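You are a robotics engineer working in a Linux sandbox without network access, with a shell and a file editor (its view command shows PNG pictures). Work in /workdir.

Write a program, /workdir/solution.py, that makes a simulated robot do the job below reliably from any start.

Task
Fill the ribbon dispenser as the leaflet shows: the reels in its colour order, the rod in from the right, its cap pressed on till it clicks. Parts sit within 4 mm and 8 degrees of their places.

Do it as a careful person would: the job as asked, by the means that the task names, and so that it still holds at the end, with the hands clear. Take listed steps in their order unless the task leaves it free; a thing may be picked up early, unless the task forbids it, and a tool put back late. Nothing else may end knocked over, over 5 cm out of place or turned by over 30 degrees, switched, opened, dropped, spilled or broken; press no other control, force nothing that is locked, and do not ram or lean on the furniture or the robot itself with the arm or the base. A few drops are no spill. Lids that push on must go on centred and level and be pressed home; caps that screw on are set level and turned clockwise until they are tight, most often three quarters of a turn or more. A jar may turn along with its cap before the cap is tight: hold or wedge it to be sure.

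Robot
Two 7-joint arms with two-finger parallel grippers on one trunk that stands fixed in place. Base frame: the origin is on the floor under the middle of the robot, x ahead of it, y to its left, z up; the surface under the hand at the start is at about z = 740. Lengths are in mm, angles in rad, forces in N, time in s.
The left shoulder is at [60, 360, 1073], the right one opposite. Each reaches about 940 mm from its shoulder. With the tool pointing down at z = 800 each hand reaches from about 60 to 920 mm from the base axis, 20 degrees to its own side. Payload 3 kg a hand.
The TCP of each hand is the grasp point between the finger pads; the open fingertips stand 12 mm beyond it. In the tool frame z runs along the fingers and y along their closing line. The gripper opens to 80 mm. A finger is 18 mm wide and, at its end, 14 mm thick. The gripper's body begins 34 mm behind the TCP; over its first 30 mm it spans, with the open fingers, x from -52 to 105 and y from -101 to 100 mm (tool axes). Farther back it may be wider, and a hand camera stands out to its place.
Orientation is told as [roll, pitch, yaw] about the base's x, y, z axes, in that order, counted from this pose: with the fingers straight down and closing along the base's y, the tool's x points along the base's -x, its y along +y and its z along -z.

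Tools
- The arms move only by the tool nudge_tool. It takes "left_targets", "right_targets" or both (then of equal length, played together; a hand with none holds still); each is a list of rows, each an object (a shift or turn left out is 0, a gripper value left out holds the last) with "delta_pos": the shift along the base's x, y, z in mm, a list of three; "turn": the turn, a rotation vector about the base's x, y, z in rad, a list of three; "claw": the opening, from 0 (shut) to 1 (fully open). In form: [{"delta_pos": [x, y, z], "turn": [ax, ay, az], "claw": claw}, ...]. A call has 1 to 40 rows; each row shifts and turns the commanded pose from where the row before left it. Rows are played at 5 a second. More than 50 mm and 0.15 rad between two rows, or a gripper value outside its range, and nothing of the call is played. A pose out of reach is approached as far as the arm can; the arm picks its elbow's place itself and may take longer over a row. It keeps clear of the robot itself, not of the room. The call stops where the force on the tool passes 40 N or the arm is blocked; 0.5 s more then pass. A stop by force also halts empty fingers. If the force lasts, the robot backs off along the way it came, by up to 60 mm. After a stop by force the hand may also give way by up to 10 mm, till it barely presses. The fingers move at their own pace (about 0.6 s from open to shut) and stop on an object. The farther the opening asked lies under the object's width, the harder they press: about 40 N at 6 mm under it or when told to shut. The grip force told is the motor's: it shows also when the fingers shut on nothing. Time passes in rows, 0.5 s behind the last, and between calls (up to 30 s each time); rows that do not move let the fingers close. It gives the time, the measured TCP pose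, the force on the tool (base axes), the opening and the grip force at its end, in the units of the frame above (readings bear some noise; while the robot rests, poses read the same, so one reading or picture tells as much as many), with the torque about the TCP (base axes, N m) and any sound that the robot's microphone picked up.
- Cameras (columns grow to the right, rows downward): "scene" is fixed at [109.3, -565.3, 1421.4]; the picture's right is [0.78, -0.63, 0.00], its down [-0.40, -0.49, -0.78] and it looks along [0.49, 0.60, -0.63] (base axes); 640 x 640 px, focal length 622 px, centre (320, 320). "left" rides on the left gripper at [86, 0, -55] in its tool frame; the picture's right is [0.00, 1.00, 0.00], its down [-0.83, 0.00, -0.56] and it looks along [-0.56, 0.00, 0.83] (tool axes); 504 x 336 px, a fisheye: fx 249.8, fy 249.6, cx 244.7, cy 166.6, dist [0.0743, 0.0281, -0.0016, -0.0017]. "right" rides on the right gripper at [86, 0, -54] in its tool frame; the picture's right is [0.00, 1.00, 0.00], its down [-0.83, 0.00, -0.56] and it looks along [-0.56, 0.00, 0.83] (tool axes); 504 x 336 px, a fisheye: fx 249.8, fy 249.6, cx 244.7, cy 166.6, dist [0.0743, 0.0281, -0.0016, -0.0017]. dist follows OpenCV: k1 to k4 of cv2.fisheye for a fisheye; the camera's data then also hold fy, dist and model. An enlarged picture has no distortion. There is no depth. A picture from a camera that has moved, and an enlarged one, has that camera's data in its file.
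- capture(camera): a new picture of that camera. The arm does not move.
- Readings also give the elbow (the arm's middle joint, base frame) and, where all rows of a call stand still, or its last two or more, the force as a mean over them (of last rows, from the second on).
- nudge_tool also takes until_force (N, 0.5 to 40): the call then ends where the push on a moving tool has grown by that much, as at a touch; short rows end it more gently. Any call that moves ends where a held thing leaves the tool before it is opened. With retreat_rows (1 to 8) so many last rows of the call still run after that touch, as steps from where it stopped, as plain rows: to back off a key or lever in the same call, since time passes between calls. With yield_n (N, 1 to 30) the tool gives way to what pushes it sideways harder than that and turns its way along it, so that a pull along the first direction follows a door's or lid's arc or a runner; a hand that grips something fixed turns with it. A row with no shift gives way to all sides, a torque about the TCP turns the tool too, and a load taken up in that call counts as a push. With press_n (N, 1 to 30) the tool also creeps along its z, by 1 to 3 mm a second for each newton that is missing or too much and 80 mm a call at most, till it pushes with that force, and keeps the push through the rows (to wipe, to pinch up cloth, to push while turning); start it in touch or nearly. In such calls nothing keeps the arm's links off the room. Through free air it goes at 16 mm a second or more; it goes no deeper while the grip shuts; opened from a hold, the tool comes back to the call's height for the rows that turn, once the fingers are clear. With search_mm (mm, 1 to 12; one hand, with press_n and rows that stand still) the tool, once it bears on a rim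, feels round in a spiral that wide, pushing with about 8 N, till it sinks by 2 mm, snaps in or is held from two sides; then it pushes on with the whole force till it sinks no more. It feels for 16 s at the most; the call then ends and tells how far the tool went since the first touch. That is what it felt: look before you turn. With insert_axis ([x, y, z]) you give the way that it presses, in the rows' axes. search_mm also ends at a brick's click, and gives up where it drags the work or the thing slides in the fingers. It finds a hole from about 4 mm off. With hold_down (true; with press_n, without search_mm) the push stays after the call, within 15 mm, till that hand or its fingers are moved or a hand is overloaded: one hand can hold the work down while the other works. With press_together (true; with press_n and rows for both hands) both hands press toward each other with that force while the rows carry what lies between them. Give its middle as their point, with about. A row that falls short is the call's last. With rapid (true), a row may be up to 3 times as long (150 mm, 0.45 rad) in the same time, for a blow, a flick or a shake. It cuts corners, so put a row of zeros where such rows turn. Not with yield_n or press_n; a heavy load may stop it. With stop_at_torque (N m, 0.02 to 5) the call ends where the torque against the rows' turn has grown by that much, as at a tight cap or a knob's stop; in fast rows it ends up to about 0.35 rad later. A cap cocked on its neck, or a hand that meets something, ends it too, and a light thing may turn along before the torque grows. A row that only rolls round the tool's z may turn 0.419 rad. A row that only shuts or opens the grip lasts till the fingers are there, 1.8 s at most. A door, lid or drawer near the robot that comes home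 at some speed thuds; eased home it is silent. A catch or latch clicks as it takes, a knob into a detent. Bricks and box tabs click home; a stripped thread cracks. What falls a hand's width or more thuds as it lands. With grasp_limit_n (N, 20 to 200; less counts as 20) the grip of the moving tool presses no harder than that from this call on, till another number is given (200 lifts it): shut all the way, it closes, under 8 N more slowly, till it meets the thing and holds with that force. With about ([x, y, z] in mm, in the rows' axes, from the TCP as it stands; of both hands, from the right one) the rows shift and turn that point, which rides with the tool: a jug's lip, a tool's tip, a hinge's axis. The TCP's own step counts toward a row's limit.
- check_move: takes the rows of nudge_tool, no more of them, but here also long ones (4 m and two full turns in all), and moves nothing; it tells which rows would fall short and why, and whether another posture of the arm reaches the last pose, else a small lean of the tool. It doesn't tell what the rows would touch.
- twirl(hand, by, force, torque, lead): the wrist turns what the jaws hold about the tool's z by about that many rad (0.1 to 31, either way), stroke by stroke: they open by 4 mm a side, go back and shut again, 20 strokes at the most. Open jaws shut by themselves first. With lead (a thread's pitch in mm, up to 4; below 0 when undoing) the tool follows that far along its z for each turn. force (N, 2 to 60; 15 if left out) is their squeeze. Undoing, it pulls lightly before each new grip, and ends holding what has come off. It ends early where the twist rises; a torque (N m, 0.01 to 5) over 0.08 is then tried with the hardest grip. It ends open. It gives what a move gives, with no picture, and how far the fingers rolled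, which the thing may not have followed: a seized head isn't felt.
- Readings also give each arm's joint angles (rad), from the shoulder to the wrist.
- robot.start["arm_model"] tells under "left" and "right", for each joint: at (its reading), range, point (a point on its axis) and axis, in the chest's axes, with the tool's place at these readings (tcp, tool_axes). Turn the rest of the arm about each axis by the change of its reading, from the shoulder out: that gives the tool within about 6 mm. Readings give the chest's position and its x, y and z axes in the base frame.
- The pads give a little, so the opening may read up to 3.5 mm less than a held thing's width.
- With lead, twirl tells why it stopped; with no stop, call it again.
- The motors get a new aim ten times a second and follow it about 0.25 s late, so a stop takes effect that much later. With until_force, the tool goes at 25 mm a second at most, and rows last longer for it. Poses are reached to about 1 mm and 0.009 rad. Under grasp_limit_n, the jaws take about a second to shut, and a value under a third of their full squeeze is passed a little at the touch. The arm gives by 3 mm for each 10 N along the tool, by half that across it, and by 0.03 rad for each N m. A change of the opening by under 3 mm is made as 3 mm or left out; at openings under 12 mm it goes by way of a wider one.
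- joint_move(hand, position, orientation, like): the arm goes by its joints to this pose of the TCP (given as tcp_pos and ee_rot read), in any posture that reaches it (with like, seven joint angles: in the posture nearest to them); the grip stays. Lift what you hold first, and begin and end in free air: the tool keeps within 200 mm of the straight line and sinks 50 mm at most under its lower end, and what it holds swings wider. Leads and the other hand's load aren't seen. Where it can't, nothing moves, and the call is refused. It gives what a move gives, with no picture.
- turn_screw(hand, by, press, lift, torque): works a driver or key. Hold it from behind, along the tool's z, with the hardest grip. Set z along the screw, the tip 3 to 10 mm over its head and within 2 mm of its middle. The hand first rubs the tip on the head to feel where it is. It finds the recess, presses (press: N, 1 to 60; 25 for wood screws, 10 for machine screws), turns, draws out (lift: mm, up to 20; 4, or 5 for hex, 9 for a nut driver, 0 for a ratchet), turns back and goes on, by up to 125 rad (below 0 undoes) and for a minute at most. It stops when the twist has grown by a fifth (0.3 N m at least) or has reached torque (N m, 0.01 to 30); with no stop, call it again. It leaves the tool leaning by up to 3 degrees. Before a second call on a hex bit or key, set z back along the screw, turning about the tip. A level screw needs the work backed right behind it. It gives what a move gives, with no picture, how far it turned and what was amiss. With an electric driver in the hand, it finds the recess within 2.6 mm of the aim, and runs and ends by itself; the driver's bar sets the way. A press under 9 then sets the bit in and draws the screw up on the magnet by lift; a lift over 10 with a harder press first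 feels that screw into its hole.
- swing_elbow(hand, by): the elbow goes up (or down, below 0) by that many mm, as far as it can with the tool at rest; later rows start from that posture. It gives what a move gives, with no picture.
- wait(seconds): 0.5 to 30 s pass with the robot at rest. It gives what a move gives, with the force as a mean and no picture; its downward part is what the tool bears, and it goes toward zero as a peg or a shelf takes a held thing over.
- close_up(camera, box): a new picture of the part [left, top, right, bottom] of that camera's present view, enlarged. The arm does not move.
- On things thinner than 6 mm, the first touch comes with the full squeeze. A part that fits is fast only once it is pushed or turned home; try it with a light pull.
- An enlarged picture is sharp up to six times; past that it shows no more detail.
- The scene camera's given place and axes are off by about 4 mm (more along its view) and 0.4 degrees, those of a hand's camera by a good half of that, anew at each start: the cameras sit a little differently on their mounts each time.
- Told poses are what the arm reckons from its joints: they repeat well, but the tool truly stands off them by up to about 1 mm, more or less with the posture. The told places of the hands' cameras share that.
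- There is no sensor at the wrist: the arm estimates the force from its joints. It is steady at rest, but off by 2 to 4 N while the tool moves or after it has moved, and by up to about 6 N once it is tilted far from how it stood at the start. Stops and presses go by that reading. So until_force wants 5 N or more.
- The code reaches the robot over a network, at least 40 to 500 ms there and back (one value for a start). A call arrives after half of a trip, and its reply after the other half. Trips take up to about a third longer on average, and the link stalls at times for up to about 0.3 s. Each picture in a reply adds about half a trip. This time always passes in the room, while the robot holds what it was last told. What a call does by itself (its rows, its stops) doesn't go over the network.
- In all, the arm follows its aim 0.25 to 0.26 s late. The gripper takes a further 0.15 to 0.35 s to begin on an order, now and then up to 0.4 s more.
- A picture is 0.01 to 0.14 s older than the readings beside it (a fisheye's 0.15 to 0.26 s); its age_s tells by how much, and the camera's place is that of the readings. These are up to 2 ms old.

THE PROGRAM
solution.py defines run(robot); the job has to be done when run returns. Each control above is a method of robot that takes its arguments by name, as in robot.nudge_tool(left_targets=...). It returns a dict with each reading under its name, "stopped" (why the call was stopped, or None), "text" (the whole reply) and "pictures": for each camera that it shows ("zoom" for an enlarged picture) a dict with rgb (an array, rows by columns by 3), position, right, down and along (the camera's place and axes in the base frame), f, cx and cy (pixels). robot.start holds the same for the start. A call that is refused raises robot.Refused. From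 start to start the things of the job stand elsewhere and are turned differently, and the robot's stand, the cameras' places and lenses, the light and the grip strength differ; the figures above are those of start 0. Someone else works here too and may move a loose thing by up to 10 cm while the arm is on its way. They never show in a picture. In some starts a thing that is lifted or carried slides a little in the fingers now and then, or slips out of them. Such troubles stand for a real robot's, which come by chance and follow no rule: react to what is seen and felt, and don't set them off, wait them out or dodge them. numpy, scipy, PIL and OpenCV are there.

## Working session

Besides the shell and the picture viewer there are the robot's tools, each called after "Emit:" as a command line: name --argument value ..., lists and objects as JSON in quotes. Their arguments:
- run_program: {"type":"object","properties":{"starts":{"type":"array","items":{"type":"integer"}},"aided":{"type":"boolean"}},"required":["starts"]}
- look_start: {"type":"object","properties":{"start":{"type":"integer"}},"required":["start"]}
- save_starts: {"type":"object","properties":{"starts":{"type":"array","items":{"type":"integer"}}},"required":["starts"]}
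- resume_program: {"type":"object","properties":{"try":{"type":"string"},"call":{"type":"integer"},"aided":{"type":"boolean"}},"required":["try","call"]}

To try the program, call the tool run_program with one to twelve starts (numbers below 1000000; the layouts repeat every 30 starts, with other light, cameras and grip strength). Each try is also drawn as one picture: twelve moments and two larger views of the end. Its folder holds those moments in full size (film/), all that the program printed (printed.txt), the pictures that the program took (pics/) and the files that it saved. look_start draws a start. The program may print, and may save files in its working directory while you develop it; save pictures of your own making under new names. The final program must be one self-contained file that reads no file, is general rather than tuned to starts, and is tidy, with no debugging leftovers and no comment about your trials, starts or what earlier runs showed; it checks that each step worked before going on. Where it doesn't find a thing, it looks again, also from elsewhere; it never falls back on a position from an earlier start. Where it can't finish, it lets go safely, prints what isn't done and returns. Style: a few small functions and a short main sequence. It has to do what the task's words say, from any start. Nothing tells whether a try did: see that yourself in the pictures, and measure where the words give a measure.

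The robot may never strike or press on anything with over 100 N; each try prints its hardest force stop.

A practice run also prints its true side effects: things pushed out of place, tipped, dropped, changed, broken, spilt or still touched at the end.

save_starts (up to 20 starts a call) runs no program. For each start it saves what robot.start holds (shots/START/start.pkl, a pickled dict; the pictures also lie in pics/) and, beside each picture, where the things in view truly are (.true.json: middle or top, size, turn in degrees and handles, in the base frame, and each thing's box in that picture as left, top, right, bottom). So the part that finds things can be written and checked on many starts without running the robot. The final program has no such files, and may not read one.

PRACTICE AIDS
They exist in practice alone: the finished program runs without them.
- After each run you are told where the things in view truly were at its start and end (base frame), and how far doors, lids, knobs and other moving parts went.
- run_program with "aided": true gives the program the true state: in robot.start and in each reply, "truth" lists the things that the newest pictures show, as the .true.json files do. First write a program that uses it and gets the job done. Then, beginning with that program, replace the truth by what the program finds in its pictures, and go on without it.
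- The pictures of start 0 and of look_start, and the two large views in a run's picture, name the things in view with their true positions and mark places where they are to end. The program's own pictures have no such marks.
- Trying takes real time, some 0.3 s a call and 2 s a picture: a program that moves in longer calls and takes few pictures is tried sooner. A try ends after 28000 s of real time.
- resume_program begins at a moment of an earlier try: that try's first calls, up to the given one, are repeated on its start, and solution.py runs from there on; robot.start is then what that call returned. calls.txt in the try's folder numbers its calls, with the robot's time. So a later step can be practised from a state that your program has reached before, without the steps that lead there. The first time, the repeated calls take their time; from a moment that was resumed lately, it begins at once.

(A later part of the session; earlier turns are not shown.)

View /workdir/v/m.png

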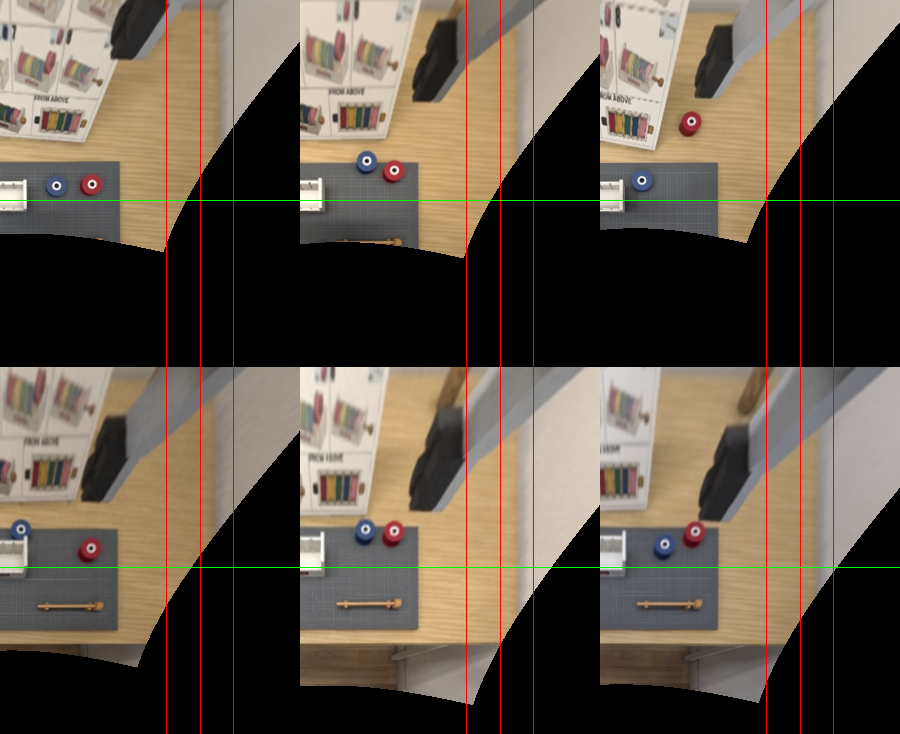

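```bash
cd /workdir && grep -n "PLAN rod" runs/013_start{0,9}/log.txt | cut -c1-80; awk '/PLAN rod/{f=1} f' runs/013_start0/log.txt | head -62 | cut -c1-190; echo; awk '/PLAN rod/{f=1} f' runs/013_start9/log.txt | head -40 | cut -c1-190
```

```text
runs/013_start0/log.txt:269:[428 t718 cpu39] PLAN rod right hand [ 536.5 -311.1 
runs/013_start9/log.txt:270:[419 t737 cpu40] PLAN rod right hand [ 485.5 -360.8 
[428 t718 cpu39] PLAN rod right hand [ 536.5 -311.1  765.   -89.6   45.    -0. ] to [ 662.1 -114.7  784.6  -89.7   45.     0.3] final
[431 t727 cpu39] watch right ok pic 431 rod wood q 0.88 at [ 535.7 -304.3  764.2    0.1    0.    -0.2] moved 1.5 err [ 0.5 -0.3 -0.2] (y-86.0 t90)
[435 t732 cpu39]   aim [-0.3  0.8  0.1] [-0.4  0.1 -0.1]
[436 t735 cpu39]   feel left 0.0 [ 0.3 -0.6  0.2] F [-4.7  2.9  2.3]
[437 t736 cpu39]   aim [-0.3 -0.   0.1] [0.2 0.2 0.4]
[438 t738 cpu39] took rod gap 20.5 [ 535.4 -310.8  766.3  -89.6   45.2    0.6]
[440 t743 cpu39] watch left ok pic 440 dispenser white q 0.90 at [662.7 -24.7 748.5   0.1  -0.3   0. ] moved 0.6 err [1.6 1.3 0.5] (y-90.0 t0)
[442 t746 cpu40] hold pic 442 rod wood q 0.83 at [ 662.9 -293.7  781.     0.2    0.     0.8] moved 1.8 err [-0.3  0.3  0.1] (y-91.0 t90)
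[442 t746 cpu40]   grip [ -0.2  -6.7   3.9 -89.7  44.4   0.6] gap 20.5
[443 t746 cpu40] watch left ok pic 443 dispenser white q 0.90 at [663.1 -24.7 748.9   0.2  -0.3   0.1] moved 0.5 err [1.9 1.3 0.9] (y-90.0 t0)
[445 t748 cpu40]   aim [-0.3 -0.   0.1] [-0.2  0.  -0.2]
[446 t750 cpu40]   feel left 0.0 [ 0.3  0.1 -0.7] F [-3.8  2.4  0.1]
[446 t750 cpu40] fit pic 444 rod wood q 0.71 at [ 663.3 -292.5  783.6    0.2    0.     0.1] moved 2.7 err [  0.1 -14.5   2.6] (y-171.0 t90)
[447 t750 cpu40] watch left ok pic 447 dispenser white q 0.91 at [663.1 -24.7 748.8   0.2  -0.3   0.1] moved 0.1 err [1.9 1.2 0.8] (y-90.0 t0)
[449 t752 cpu40]   aim [ 0.  -0.1 -0.2] [0.2 0.  0.2]
[450 t754 cpu40]   feel left 0.0 [0.2 0.1 0.3] F [-3.3  2.9  2.1]
[450 t754 cpu40] fit pic 448 rod wood q 0.77 at [ 663.9 -276.8  782.2    0.2   -0.6    0.1] moved 0.3 err [  0.6 -16.8   1.4] (y-137.0 t90)
[451 t754 cpu40] watch left ok pic 451 dispenser white q 0.91 at [663.5 -24.5 748.8   0.5  -0.3   0.1] moved 0.7 err [1.3 1.5 0.8] (y-90.0 t0)
[454 t756 cpu40]   aim [-0.2  0.1  0.2] [-0.2  0.  -0.1]
[455 t759 cpu40]   feel left 0.0 [ 0.8 -0.2 -0.3] F [-3.3  3.7  2.2]
[455 t759 cpu40] fit pic 452 rod wood q 0.75 at [ 664.  -258.5  782.6    0.3   -0.1    0.1] moved 0.3 err [ -0.4 -28.5   1.8] (y-133.0 t90)
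[456 t759 cpu40] watch left ok pic 456 dispenser white q 0.90 at [664.5 -24.3 748.9   1.2  -0.4   0.1] moved 2.0 err [1.3 0.7 0.9] (y-89.0 t0)
[461 t764 cpu40]   aim [-0.  -0.4 -0.3] [0.  0.4 0.1]
[462 t767 cpu40]   feel left 0.0 [ 0.8  1.3 -0.5] F [-3.3  3.8  0.6]
[462 t767 cpu40] fit pic 457 rod wood q 0.74 at [ 665.7 -228.9  782.1    0.5   -0.4    0.4] moved 1.4 err [ -2.  -29.9   1.6] (y-128.0 t90)
[463 t767 cpu40] watch left ok pic 463 dispenser white q 0.88 at [665.4 -24.2 748.8   1.9  -0.4   0.1] moved 1.8 err [1.2 0.8 0.8] (y-88.0 t0)
[468 t773 cpu40]   aim [ 0.7 -0.1  0.2] [0.  0.  0.3]
[469 t776 cpu40]   feel left 0.0 [-0.3 -0.3  0.1] F [-2.1  3.1  0.4]
[469 t776 cpu40] fit pic 464 rod wood q 0.65 at [ 668.7 -197.5  782.3    1.2   -0.3    0.5] moved 1.7 err [  1.  -28.5   0.9] (y-162.0 t90)
[470 t776 cpu40] watch left ok pic 470 dispenser white q 0.89 at [666.1 -24.2 748.9   2.4  -0.4   0.1] moved 1.4 err [1.9 0.8 0.9] (y-88.0 t0)
[472 t777 cpu40]   aim [-0.2  0.1 -0.1] [-0.1 -0.2 -0.1]
[473 t780 cpu40]   feel left 0.0 [ 0.8  0.  -0.1] F [-2.6  3.4  1.1]
[473 t780 cpu40] fit pic 471 rod wood q 0.61 at [ 669.5 -167.8  782.8    2.2   -0.6    0.2] moved 0.2 err [ -1.6 -28.9   1.1] (y-135.0 t90)
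[474 t780 cpu40] watch left ok pic 474 dispenser white q 0.91 at [667.  -23.9 748.9   3.   -0.4   0.1] moved 1.8 err [1.8 1.1 0.9] (y-87.0 t0)
[476 t782 cpu40]   aim [ 0.2 -0.3  0. ] [-0.2  0.1 -0.1]
[477 t785 cpu40]   feel left 0.0 [-1.1 -0.6  0.2] F [-3.1  3.   1.8]
[477 t785 cpu40] fit pic 475 rod wood q 0.51 at [ 671.4 -137.4  782.7    2.4   -0.3   -0.5] moved 0.9 err [  2.  -28.5   0.1] (y-139.0 t90)
[478 t785 cpu40] watch left ok pic 478 dispenser white q 0.89 at [667.6 -23.5 748.9   3.2  -0.5   0.1] moved 0.8 err [1.4 1.5 0.9] (y-87.0 t0)
[479 t785 cpu40] fit pic 479 rod wood q 0.09 at [ 670.1 -107.5  782.9    3.    -0.5    2.1] moved 4.4 err [-0.2  1.3  3.8] (y-139.0 t90)
[479 t785 cpu40] release [ 669.9 -116.   783.9  -86.3   44.9    1.4] F [-3.1  3.   1.8]
[481 t788 cpu40] locate dispenser
[482 t788 cpu40] watch right ok pic 482 dispenser white q 0.89 at [666.1 -24.6 747.9   3.   -0.4  -0. ] moved 1.8 err [-0.1  0.4 -0.1] (y-87.0 t0)
[482 t788 cpu40] locate rod
[483 t788 cpu40] watch right ok pic 483 rod wood q 0.79 at [ 670.5 -108.7  782.4    3.1   -0.5    2.4] moved 6.2 err [0.1 0.1 4.8] (y-70.0 t90)
[483 t788 cpu40] MISHAP in plan there is no way to take the rod
[483 t788 cpu40] PRINT Trying again: there is no way to take the rod
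[483 t788 cpu40] locate dispenser
[484 t788 cpu40] watch right ok pic 484 dispenser white q 0.91 at [666.4 -24.8 747.8   3.   -0.4  -0.2] moved 0.4 err [ 0.3  0.3 -0.2] (y-87.0 t0)
[484 t788 cpu40] locate rod
[485 t788 cpu40] watch right ok pic 485 rod wood q 0.67 at [ 670.5 -108.7  782.8    3.2   -0.5    3. ] moved 2.6 err [-0.1  0.   6.1] (y-70.0 t90)
[485 t788 cpu40] MISHAP in plan there is no way to take the rod
[485 t788 cpu40] PRINT Trying again: there is no way to take the rod
[485 t788 cpu40] locate dispenser
[486 t788 cpu40] watch right ok pic 486 dispenser white q 0.92 at [666.4 -24.9 747.8   3.   -0.3  -0.3] moved 0.2 err [ 0.2  0.2 -0.2] (y-87.0 t0)
[486 t788 cpu40] locate rod
[487 t788 cpu41] watch right ok pic 487 rod wood q 0.66 at [ 670.5 -108.7  783.1    3.2   -0.4    3. ] moved 0.4 err [-0.   0.1  6.3] (y-70.0 t90)
[487 t788 cpu41] MISHAP in plan there is no way to take the rod
[487 t788 cpu41] PRINT Trying again: there is no way to take the rod
[487 t788 cpu41] locate dispenser
[488 t788 cpu41] watch right ok pic 488 dispenser white q 0.93 at [666.4 -24.9 747.9   3.   -0.3  -0.3] moved 0.2 err [ 0.2  0.2 -0.1] (y-87.0 t0)
[488 t788 cpu41] locate rod
[489 t788 cpu41] watch right ok pic 489 rod wood q 0.67 at [ 670.5 -108.6  783.2    3.1   -0.4    3.2] moved 0.6 err [0.  0.1 6.7] (y-70.0 t90)

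[419 t737 cpu40] PLAN rod right hand [ 485.5 -360.8  764.7  -89.6   45.    -0.1] to [ 612.8 -165.   784.3  -89.6   45.     0.4] final
[422 t745 cpu40] watch right ok pic 422 rod wood q 0.90 at [ 484.5 -353.6  762.9    0.1    0.     0.2] moved 1.5 err [-0.6  0.4 -0.8] (y-86.0 t90)
[426 t751 cpu40]   aim [ 0.5  0.4 -0.6] [ 0.2  0.2 -0.2]
[427 t754 cpu40]   feel left 0.0 [ 0.5  0.8 -0.4] F [-0.7 -1.1  1.6]
[431 t759 cpu40]   aim [ 0.2 -0.4 -0.4] [ 0.1 -0.3  0.3]
[432 t761 cpu40] took rod gap 20.6 [ 484.7 -360.5  764.5  -89.8   44.7    0.4]
[434 t767 cpu41] watch left ok pic 434 dispenser white q 0.89 at [613.8 -75.  749.1   0.4  -0.3   0. ] moved 1.4 err [ 1.7 -0.   1.1] (y-90.0 t0)
[436 t770 cpu41] hold pic 436 rod wood q 0.85 at [ 614.2 -343.7  782.7    0.4   -0.3    1.3] moved 2.9 err [-0.4  0.3 -0.4] (y-55.0 t90)
[436 t770 cpu41]   grip [  0.4  -7.    2.1 -89.8  43.6   0.5] gap 20.6
[437 t770 cpu41] watch left ok pic 437 dispenser white q 0.90 at [613.9 -74.9 749.    0.4  -0.3   0. ] moved 0.1 err [1.8 0.1 1. ] (y-90.0 t0)
[442 t776 cpu41]   aim [-0.2  0.8  0. ] [ 0.   0.3 -0.3]
[443 t778 cpu41]   feel left 0.0 [-0.4 -0.7  0.1] F [-0.3 -1.   1. ]
[443 t778 cpu41] fit pic 438 rod wood q 0.69 at [ 614.2 -343.7  786.6    0.4   -0.2    0.3] moved 4.0 err [ -2.4 -14.7   7. ] (y115.0 t90)
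[444 t778 cpu41] watch left ok pic 444 dispenser white q 0.90 at [613.9 -74.9 749.    0.4  -0.4   0.1] moved 0.1 err [1.8 0.  1. ] (y-90.0 t0)
[449 t784 cpu41]   aim [ 0.1  0.6 -0.3] [-0.4 -0.   0.3]
[450 t786 cpu41]   feel left 0.0 [-0.3 -0.3  0.1] F [-1.1 -1.4  0. ]
[450 t786 cpu41] fit pic 445 rod wood q 0.77 at [ 615.  -327.9  782.9    0.6   -0.5   -0.2] moved 0.2 err [ -1.8 -16.9   0.5] (y-75.0 t90)
[451 t786 cpu41] watch left FAIL pic 451 dispenser white q 0.55 at [614.2 -73.7 748.7   0.4  -0.4   0.1] moved 1.3 err [ 2.  -8.7  0.7] (y-90.0 t0)
[452 t786 cpu41] search pic 452 dispenser white q 0.22 0.29 0.27 0.25 at [563.6  47.  751.2  -1.3  -0.   -0. ] moved 3.8 err [-48.4 112.    3.2] (y-90.0 t0)
[452 t786 cpu41] PRINT Trying again: the dispenser is not where it was seen
[452 t786 cpu41] release [ 615.5 -317.   781.1  -89.    44.6    0.9] F [-1.1 -1.4  0. ]
[454 t790 cpu41] locate dispenser
[458 t802 cpu42] watch right FAIL pic 458 dispenser white q 0.49 0.35 0.35 0.27 at [610.7 -72.5 747.5   0.5  -0.3   0.1] moved 3.3 err [-1.5 -7.5 -0.5] (y-90.0 t0)
[461 t805 cpu42] watch right FAIL pic 461 dispenser white q 0.48 0.20 0.17 0.14 at [610.4 -72.  747.1   0.5  -0.4   0. ] moved 3.6 err [-1.8 -7.  -0.9] (y-90.0 t0)
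[462 t805 cpu42] search pic 462 dispenser white q 0.24 0.40 0.39 0.34 at [612.7  75.7 749.6   0.3  -0.   -0. ] moved 11.8 err [  0.7 140.8   1.6] (y-90.0 t0)
[465 t810 cpu43] watch right FAIL pic 465 dispenser white q 0.29 at [615.1  77.6 748.1   0.4   0.   -0. ] moved 2.6 err [  3.1 142.6   0.1] (y-90.0 t0)
[468 t814 cpu43] watch right FAIL pic 468 dispenser white q 0.28 at [614.9  77.6 746.3   0.5  -0.   -0. ] moved 3.4 err [  2.9 142.6  -1.7] (y-90.0 t0)
[469 t814 cpu43] watch right FAIL pic 469 dispenser white q 0.32 at [615.3  77.7 745.7   0.5   0.    0. ] moved 1.7 err [  3.3 142.7  -2.3] (y-90.0 t0)
[472 t818 cpu43] watch right FAIL pic 472 dispenser white q 0.31 at [616.8  76.6 746.7   0.5   0.   -0. ] moved 1.3 err [  4.8 141.6  -1.3] (y-90.0 t0)
[475 t822 cpu43] watch right FAIL pic 475 dispenser white q 0.38 at [615.   77.5 746.1   0.5  -0.    0. ] moved 1.4 err [  3.  142.5  -1.9] (y-90.0 t0)
[478 t826 cpu43] search pic 478 dispenser white q 0.33 0.32 0.32 0.28 at [459.5 155.2 747.    0.4  -0.   -0. ] moved 1.0 err [-152.5  220.2   -1. ] (y-90.0 t0)
[481 t831 cpu44] search pic 481 dispenser white q 0.29 0.29 0.27 0.27 at [650.5 -33.9 744.9  33.6   0.   -0. ] moved 9.4 err [38.5 31.1 -3.1] (y-90.0 t0)
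[482 t834 cpu44] nudge_tool ['right_targets'] stopped in row 8 (right hand): the arm was blocked; the commanded pose is now the measured one ('right', [447.8, -311.8, 999.8], [0.4, -0.7, -0.
[482 t834 cpu44] MISHAP in travel stopped in row 8 (right hand): the arm was blocked; the commanded pose is now the measured one
[482 t834 cpu44] MISHAP in locate stopped in row 8 (right hand): the arm was blocked; the commanded pose is now the measured one
[482 t834 cpu44] MISHAP in fit stopped in row 8 (right hand): the arm was blocked; the commanded pose is now the measured one
[482 t834 cpu44] PRINT Stopped because stopped in row 8 (right hand): the arm was blocked; the commanded pose is now the measured one. Not done: rod, cap
[484 t840 cpu44] nudge_tool ['right_targets'] stopped in row 4 (right hand): the arm was blocked; the commanded pose is now the measured one ('right', [446.7, -311.4, 1000.8], [0.0, 0.0, -0.
[484 t840 cpu44] MISHAP in travel stopped in row 4 (right hand): the arm was blocked; the commanded pose is now the measured one
[484 t840 cpu44] Traceback (most recent call last):
```

```bash
cd /workdir && awk '/PLAN yellow/{f=1} f' runs/013_start3/log.txt | grep -v "  aim" | head -75 | cut -c1-185
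```

```text
[257 t435 cpu33] PLAN yellow reel left hand [753.1 154.2 765.4 -30.7 -28.   -0. ] to [700.  166.5 777.   90.   62.    0. ] regrasp
[260 t442 cpu33] watch left FAIL pic 260 reel yellow q 0.00 at [ 754.2  154.1  760.3 -121.7    0.1   88.5] moved 2.3 err [  2.2 -78.9   2.3] (y105.0 t0)
[260 t442 cpu33] MISHAP in take the yellow reel has moved
[260 t442 cpu33] PRINT Trying again: the yellow reel has moved
[260 t442 cpu33] locate yellow reel
[261 t442 cpu33] watch left FAIL pic 261 reel yellow q 0.00 at [ 753.9  153.9  760.5 -120.9   -1.1   88.8] moved 2.5 err [  1.9 -79.1   2.5] (y105.0 t0)
[264 t446 cpu33] watch left FAIL pic 264 reel yellow q 0.00 at [ 752.6  151.4  760.1 -120.7   -1.    89.8] moved 2.8 err [  0.6 -81.6   2.1] (y105.0 t0)
[267 t449 cpu33] watch left FAIL pic 267 reel yellow q 0.00 at [ 754.2  154.7  760.2 -121.1   -3.8   92.8] moved 3.5 err [  2.2 -78.3   2.2] (y105.0 t0)
[268 t449 cpu35] search pic 268 reel yellow q 0.88 0.26 0.24 0.23 at [751.4 232.2 759.1   0.9  -0.1  90. ] moved 2.7 err [-0.6 -0.8  1.1] (y105.0 t0)
[271 t455 cpu35] watch left ok pic 271 reel yellow q 0.91 at [751.5 232.1 758.9   1.4  -0.   90. ] moved 0.2 err [-0.5 -0.9  0.9] (y105.0 t0)
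[272 t455 cpu35] PLAN yellow reel left hand [750.5 232.1 765.4   0.9 -28.   -0. ] to [700.  166.5 777.   90.   62.    0. ] regrasp
[275 t458 cpu35] watch left ok pic 275 reel yellow q 0.88 at [751.9 232.1 758.8 -88.5  -0.2  90. ] moved 0.4 err [-0.1 -0.9  0.8] (y105.0 t0)
[277 t463 cpu35]   feel left 0.0 [0.  0.1 0.4] F [-0.1 -1.  -0.2]
[282 t470 cpu35] took yellow reel gap 55.1 [751.5 232.  764.7   0.8 -28.1  -0.2]
[284 t476 cpu35] hold pic 284 reel yellow q 0.77 at [701.  158.8 797.5  -0.    0.9   0.1] moved 1.7 err [ 0.  -1.2  1.5] (y-180.0 t90)
[284 t476 cpu35]   grip [-0.2  7.4 -0.8 89.4 61.8 -0.4] gap 55.1
[286 t481 cpu35] nudge_tool ['left_targets'] stopped in row 15 (left hand): the force on the tool changed by as much as was asked; the commanded pose now l ('left', [700.0, 166.4, 776.4
[286 t481 cpu35]   feel left 6.3 [ 0.2 -1.   6.2] F [-2.3  0.7  1. ]
[286 t481 cpu35] release [700.  166.4 776.4  89.2  61.9  -0.8] F [-2.3  0.7  1. ]
[288 t484 cpu35] locate yellow reel
[291 t491 cpu35] watch left ok pic 291 reel yellow q 0.86 at [698.  159.  776.9  -0.1  -0.4  -0. ] moved 2.2 err [ 0.  -1.   0.9] (y-180.0 t90)
[292 t491 cpu35] PLAN yellow reel left hand [695.6 159.  804.8  -0.1  -5.   -0. ] to [702.5   1.9 808.4   0.5 -20.2  -0.1] final
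[295 t495 cpu35] watch left ok pic 295 reel yellow q 0.87 at [697.9 158.8 776.9  -0.   12.5  -0. ] moved 0.2 err [-0.1 -1.2  0.9] (y-180.0 t90)
[297 t500 cpu36]   feel left 0.0 [-0.3  0.4  0.1] F [-1.3 -1.2 -0.5]
[302 t507 cpu36] took yellow reel gap 19.6 [695.4 158.9 805.    0.3  -4.7   0.1]
[304 t510 cpu36] watch left ok pic 304 dispenser white q 0.87 at [712.6 -26.9 748.3   0.2  -0.2  -0.1] moved 1.5 err [ 0.5 -0.9  0.3] (y-90.0 t0)
[305 t510 cpu36] hold pic 305 reel yellow q 0.75 at [712.6   1.5 842.3   0.4  -5.7   0.9] moved 1.0 err [-0.4 -1.5  0.3] (y-180.0 t89)
[305 t510 cpu36]   grip [-10.5   0.9  26.5   0.3 -19.7  -0.9] gap 19.6
[308 t517 cpu36]   feel left 0.0 [ 0.   0.1 -0. ] F [-0.9 -0.5  0.3]
[308 t517 cpu36] release [701.9   1.6 825.7   0.5 -20.   -1. ] F [-0.9 -0.5  0.3]
[310 t520 cpu36] locate dispenser
[311 t520 cpu36] watch left ok pic 311 dispenser white q 0.90 at [712.6 -26.7 748.    0.2  -0.2  -0.1] moved 0.3 err [ 0.5 -0.7  0. ] (y-90.0 t0)
[311 t520 cpu36] locate yellow reel
[312 t520 cpu36] watch left ok pic 312 reel yellow q 0.79 at [709.9   0.7 782.7   0.2  -0.1  -0. ] moved 2.6 err [-1.1 -1.3  0.7] (y-180.0 t90)
[312 t520 cpu36] SEATED yellow reel [-2.5 27.4 34.7 -0.   0.   0. ] apart 2.6
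[313 t520 cpu36] PLAN green reel left hand [699.5 330.3 764.1   2.1 -28.   -0. ] to [663.2 285.6 777.   60.   62.    0. ] regrasp
[316 t527 cpu36] watch left ok pic 316 reel green q 0.86 at [700.8 330.6 757.4 -84.9 -14.3  88.7] moved 0.6 err [-0.2 -1.4  0.4] (y-95.0 t14)
[321 t535 cpu36]   feel left 0.0 [0.7 0.1 0.1] F [-1.9 -1.3  0.2]
[326 t542 cpu36] took green reel gap 57.6 [699.9 330.6 764.3   1.9 -27.6   0.2]
[328 t548 cpu37] check_hold pic 328 reel green q 0.27 0.35 0.35 0.31 at [660.  280.6 788.  -27.7  -0.    8.2] moved 8.0 err [-0.  -0.4 -7. ] (y-15.0 t90)
[328 t548 cpu37] MISHAP in check_hold the green reel does not sit in the fingers as it should
[328 t548 cpu37] PRINT Trying again: the green reel does not sit in the fingers as it should
[330 t554 cpu37] check_hold pic 330 reel green q 0.34 0.32 0.31 0.25 at [ 684.4  258.   776.4 -119.7   -1.7   85.5] moved 5.9 err [ 4.4 -2.  -1.6] (y-128.0 t15)
[330 t554 cpu37] MISHAP in check_hold the green reel does not sit in the fingers as it should
[330 t554 cpu37] PRINT While putting down: the green reel does not sit in the fingers as it should
[331 t557 cpu37] nudge_tool ['left_targets'] stopped in row 7 (left hand): the force on the tool changed by as much as was asked; the commanded pose now li ('left', [678.8, 261.3, 772.2
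[331 t557 cpu37]   feel left 32.2 [-0.1  0.7 32.2] F [-1.7  0.  -0.3]
[331 t557 cpu37] release [678.8 261.3 772.2 -30.1 -27.6   0.2] F [-1.7  0.  -0.3]
[333 t560 cpu37] locate green reel
[334 t560 cpu37] watch left ok pic 334 reel green q 0.91 at [ 678.7  257.6  759.  -120.3   -0.1   90. ] moved 6.3 err [-0.3 -1.4  1. ] (y-127.0 t0)
[335 t560 cpu38] PLAN green reel left hand [677.9 258.1 765.5 -29.9 -28.   -0. ] to [663.2 265.6 777.   60.   62.    0. ] regrasp
[338 t564 cpu38] watch left ok pic 338 reel green q 0.90 at [ 678.8  257.7  758.7 -111.2    0.    90. ] moved 0.3 err [-0.2 -1.3  0.7] (y-127.0 t0)
[343 t572 cpu38]   feel left 0.0 [-0.2 -0.2  0.1] F [-1.4  0.8  0.2]
[346 t576 cpu38] took green reel gap 55.1 [677.2 258.2 764.7 -29.8 -27.8   0.2]
[348 t582 cpu38] hold pic 348 reel green q 0.71 at [660.6 256.5 797.8 -30.1  -0.6  -4.7] moved 5.1 err [-0.4 -2.5  0.8] (y-30.0 t90)
[348 t582 cpu38]   grip [-0.5  8.5  1.5 90.2 57.3  0.4] gap 55.1
[350 t588 cpu38] nudge_tool ['left_targets'] stopped in row 16 (left hand): the force on the tool changed by as much as was asked; the commanded pose now l ('left', [663.4, 268.3, 778.6
[350 t588 cpu38]   feel left 6.2 [-0.4  0.6  6.1] F [-2.   0.7 -0.2]
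[350 t588 cpu38] release [663.4 268.3 778.6  60.3  57.2   0.6] F [-2.   0.7 -0.2]
[352 t591 cpu38] locate green reel
[353 t591 cpu38] watch left ok pic 353 reel green q 0.83 at [661.2 263.  777.7 -30.   13.9  -0.3] moved 3.4 err [ 0.2 -2.   1.7] (y-30.0 t90)
[354 t591 cpu38] PLAN green reel left hand [659.1 264.2 805.6 -30.   -5.   -0. ] to [702.8 -26.7 808.3   0.2 -20.2  -0.1] final
[357 t598 cpu39] watch left ok pic 357 reel green q 0.74 0.76 0.69 0.48 at [660.6 263.8 776.7 -30.    9.4   0.6] moved 4.2 err [-0.4 -1.2  0.7] (y-30.0 t90)
[362 t607 cpu39]   feel left 0.0 [-0.5 -1.   0.1] F [-1.5  0.2  0.3]
[364 t610 cpu39] took green reel gap 19.4 [658.4 265.2 805.1 -30.1  -5.4   0. ]
[366 t614 cpu39] watch left ok pic 366 dispenser white q 0.86 at [712.8 -26.5 748.1   0.2  -0.2  -0.1] moved 0.3 err [ 0.7 -0.4  0.1] (y-90.0 t0)
[367 t614 cpu39] hold pic 367 reel green q 0.63 0.64 0.63 0.63 at [712.7 -26.7 841.3   1.   28.2   0.9] moved 1.1 err [-0.3 -1.7  0.3] (y0.0 t89)
[367 t614 cpu39]   grip [-10.1   1.1  26.9  -0.1 -20.4  -1. ] gap 19.4
[369 t620 cpu39]   feel left 0.0 [-0.  -0.2  1. ] F [-1.  -1.1  0.5]
[369 t620 cpu39] release [702.4 -25.6 825.9   0.3 -20.5  -1.1] F [-1.  -1.1  0.5]
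[371 t624 cpu39] locate dispenser
[372 t624 cpu39] watch left ok pic 372 dispenser white q 0.89 at [712.8 -26.7 747.8   0.2  -0.2  -0.1] moved 0.3 err [ 0.7 -0.6 -0.2] (y-90.0 t0)
[372 t624 cpu39] locate green reel
[373 t624 cpu39] watch left ok pic 373 reel green q 0.74 at [712.1 -26.7 782.5   0.1  13.7  -0.3] moved 1.1 err [-0.9 -1.7  0.5] (y0.0 t90)
[373 t624 cpu39] SEATED green reel [-0.6 -0.1 34.7 -0.  -0.  -0.2] apart 1.0
```

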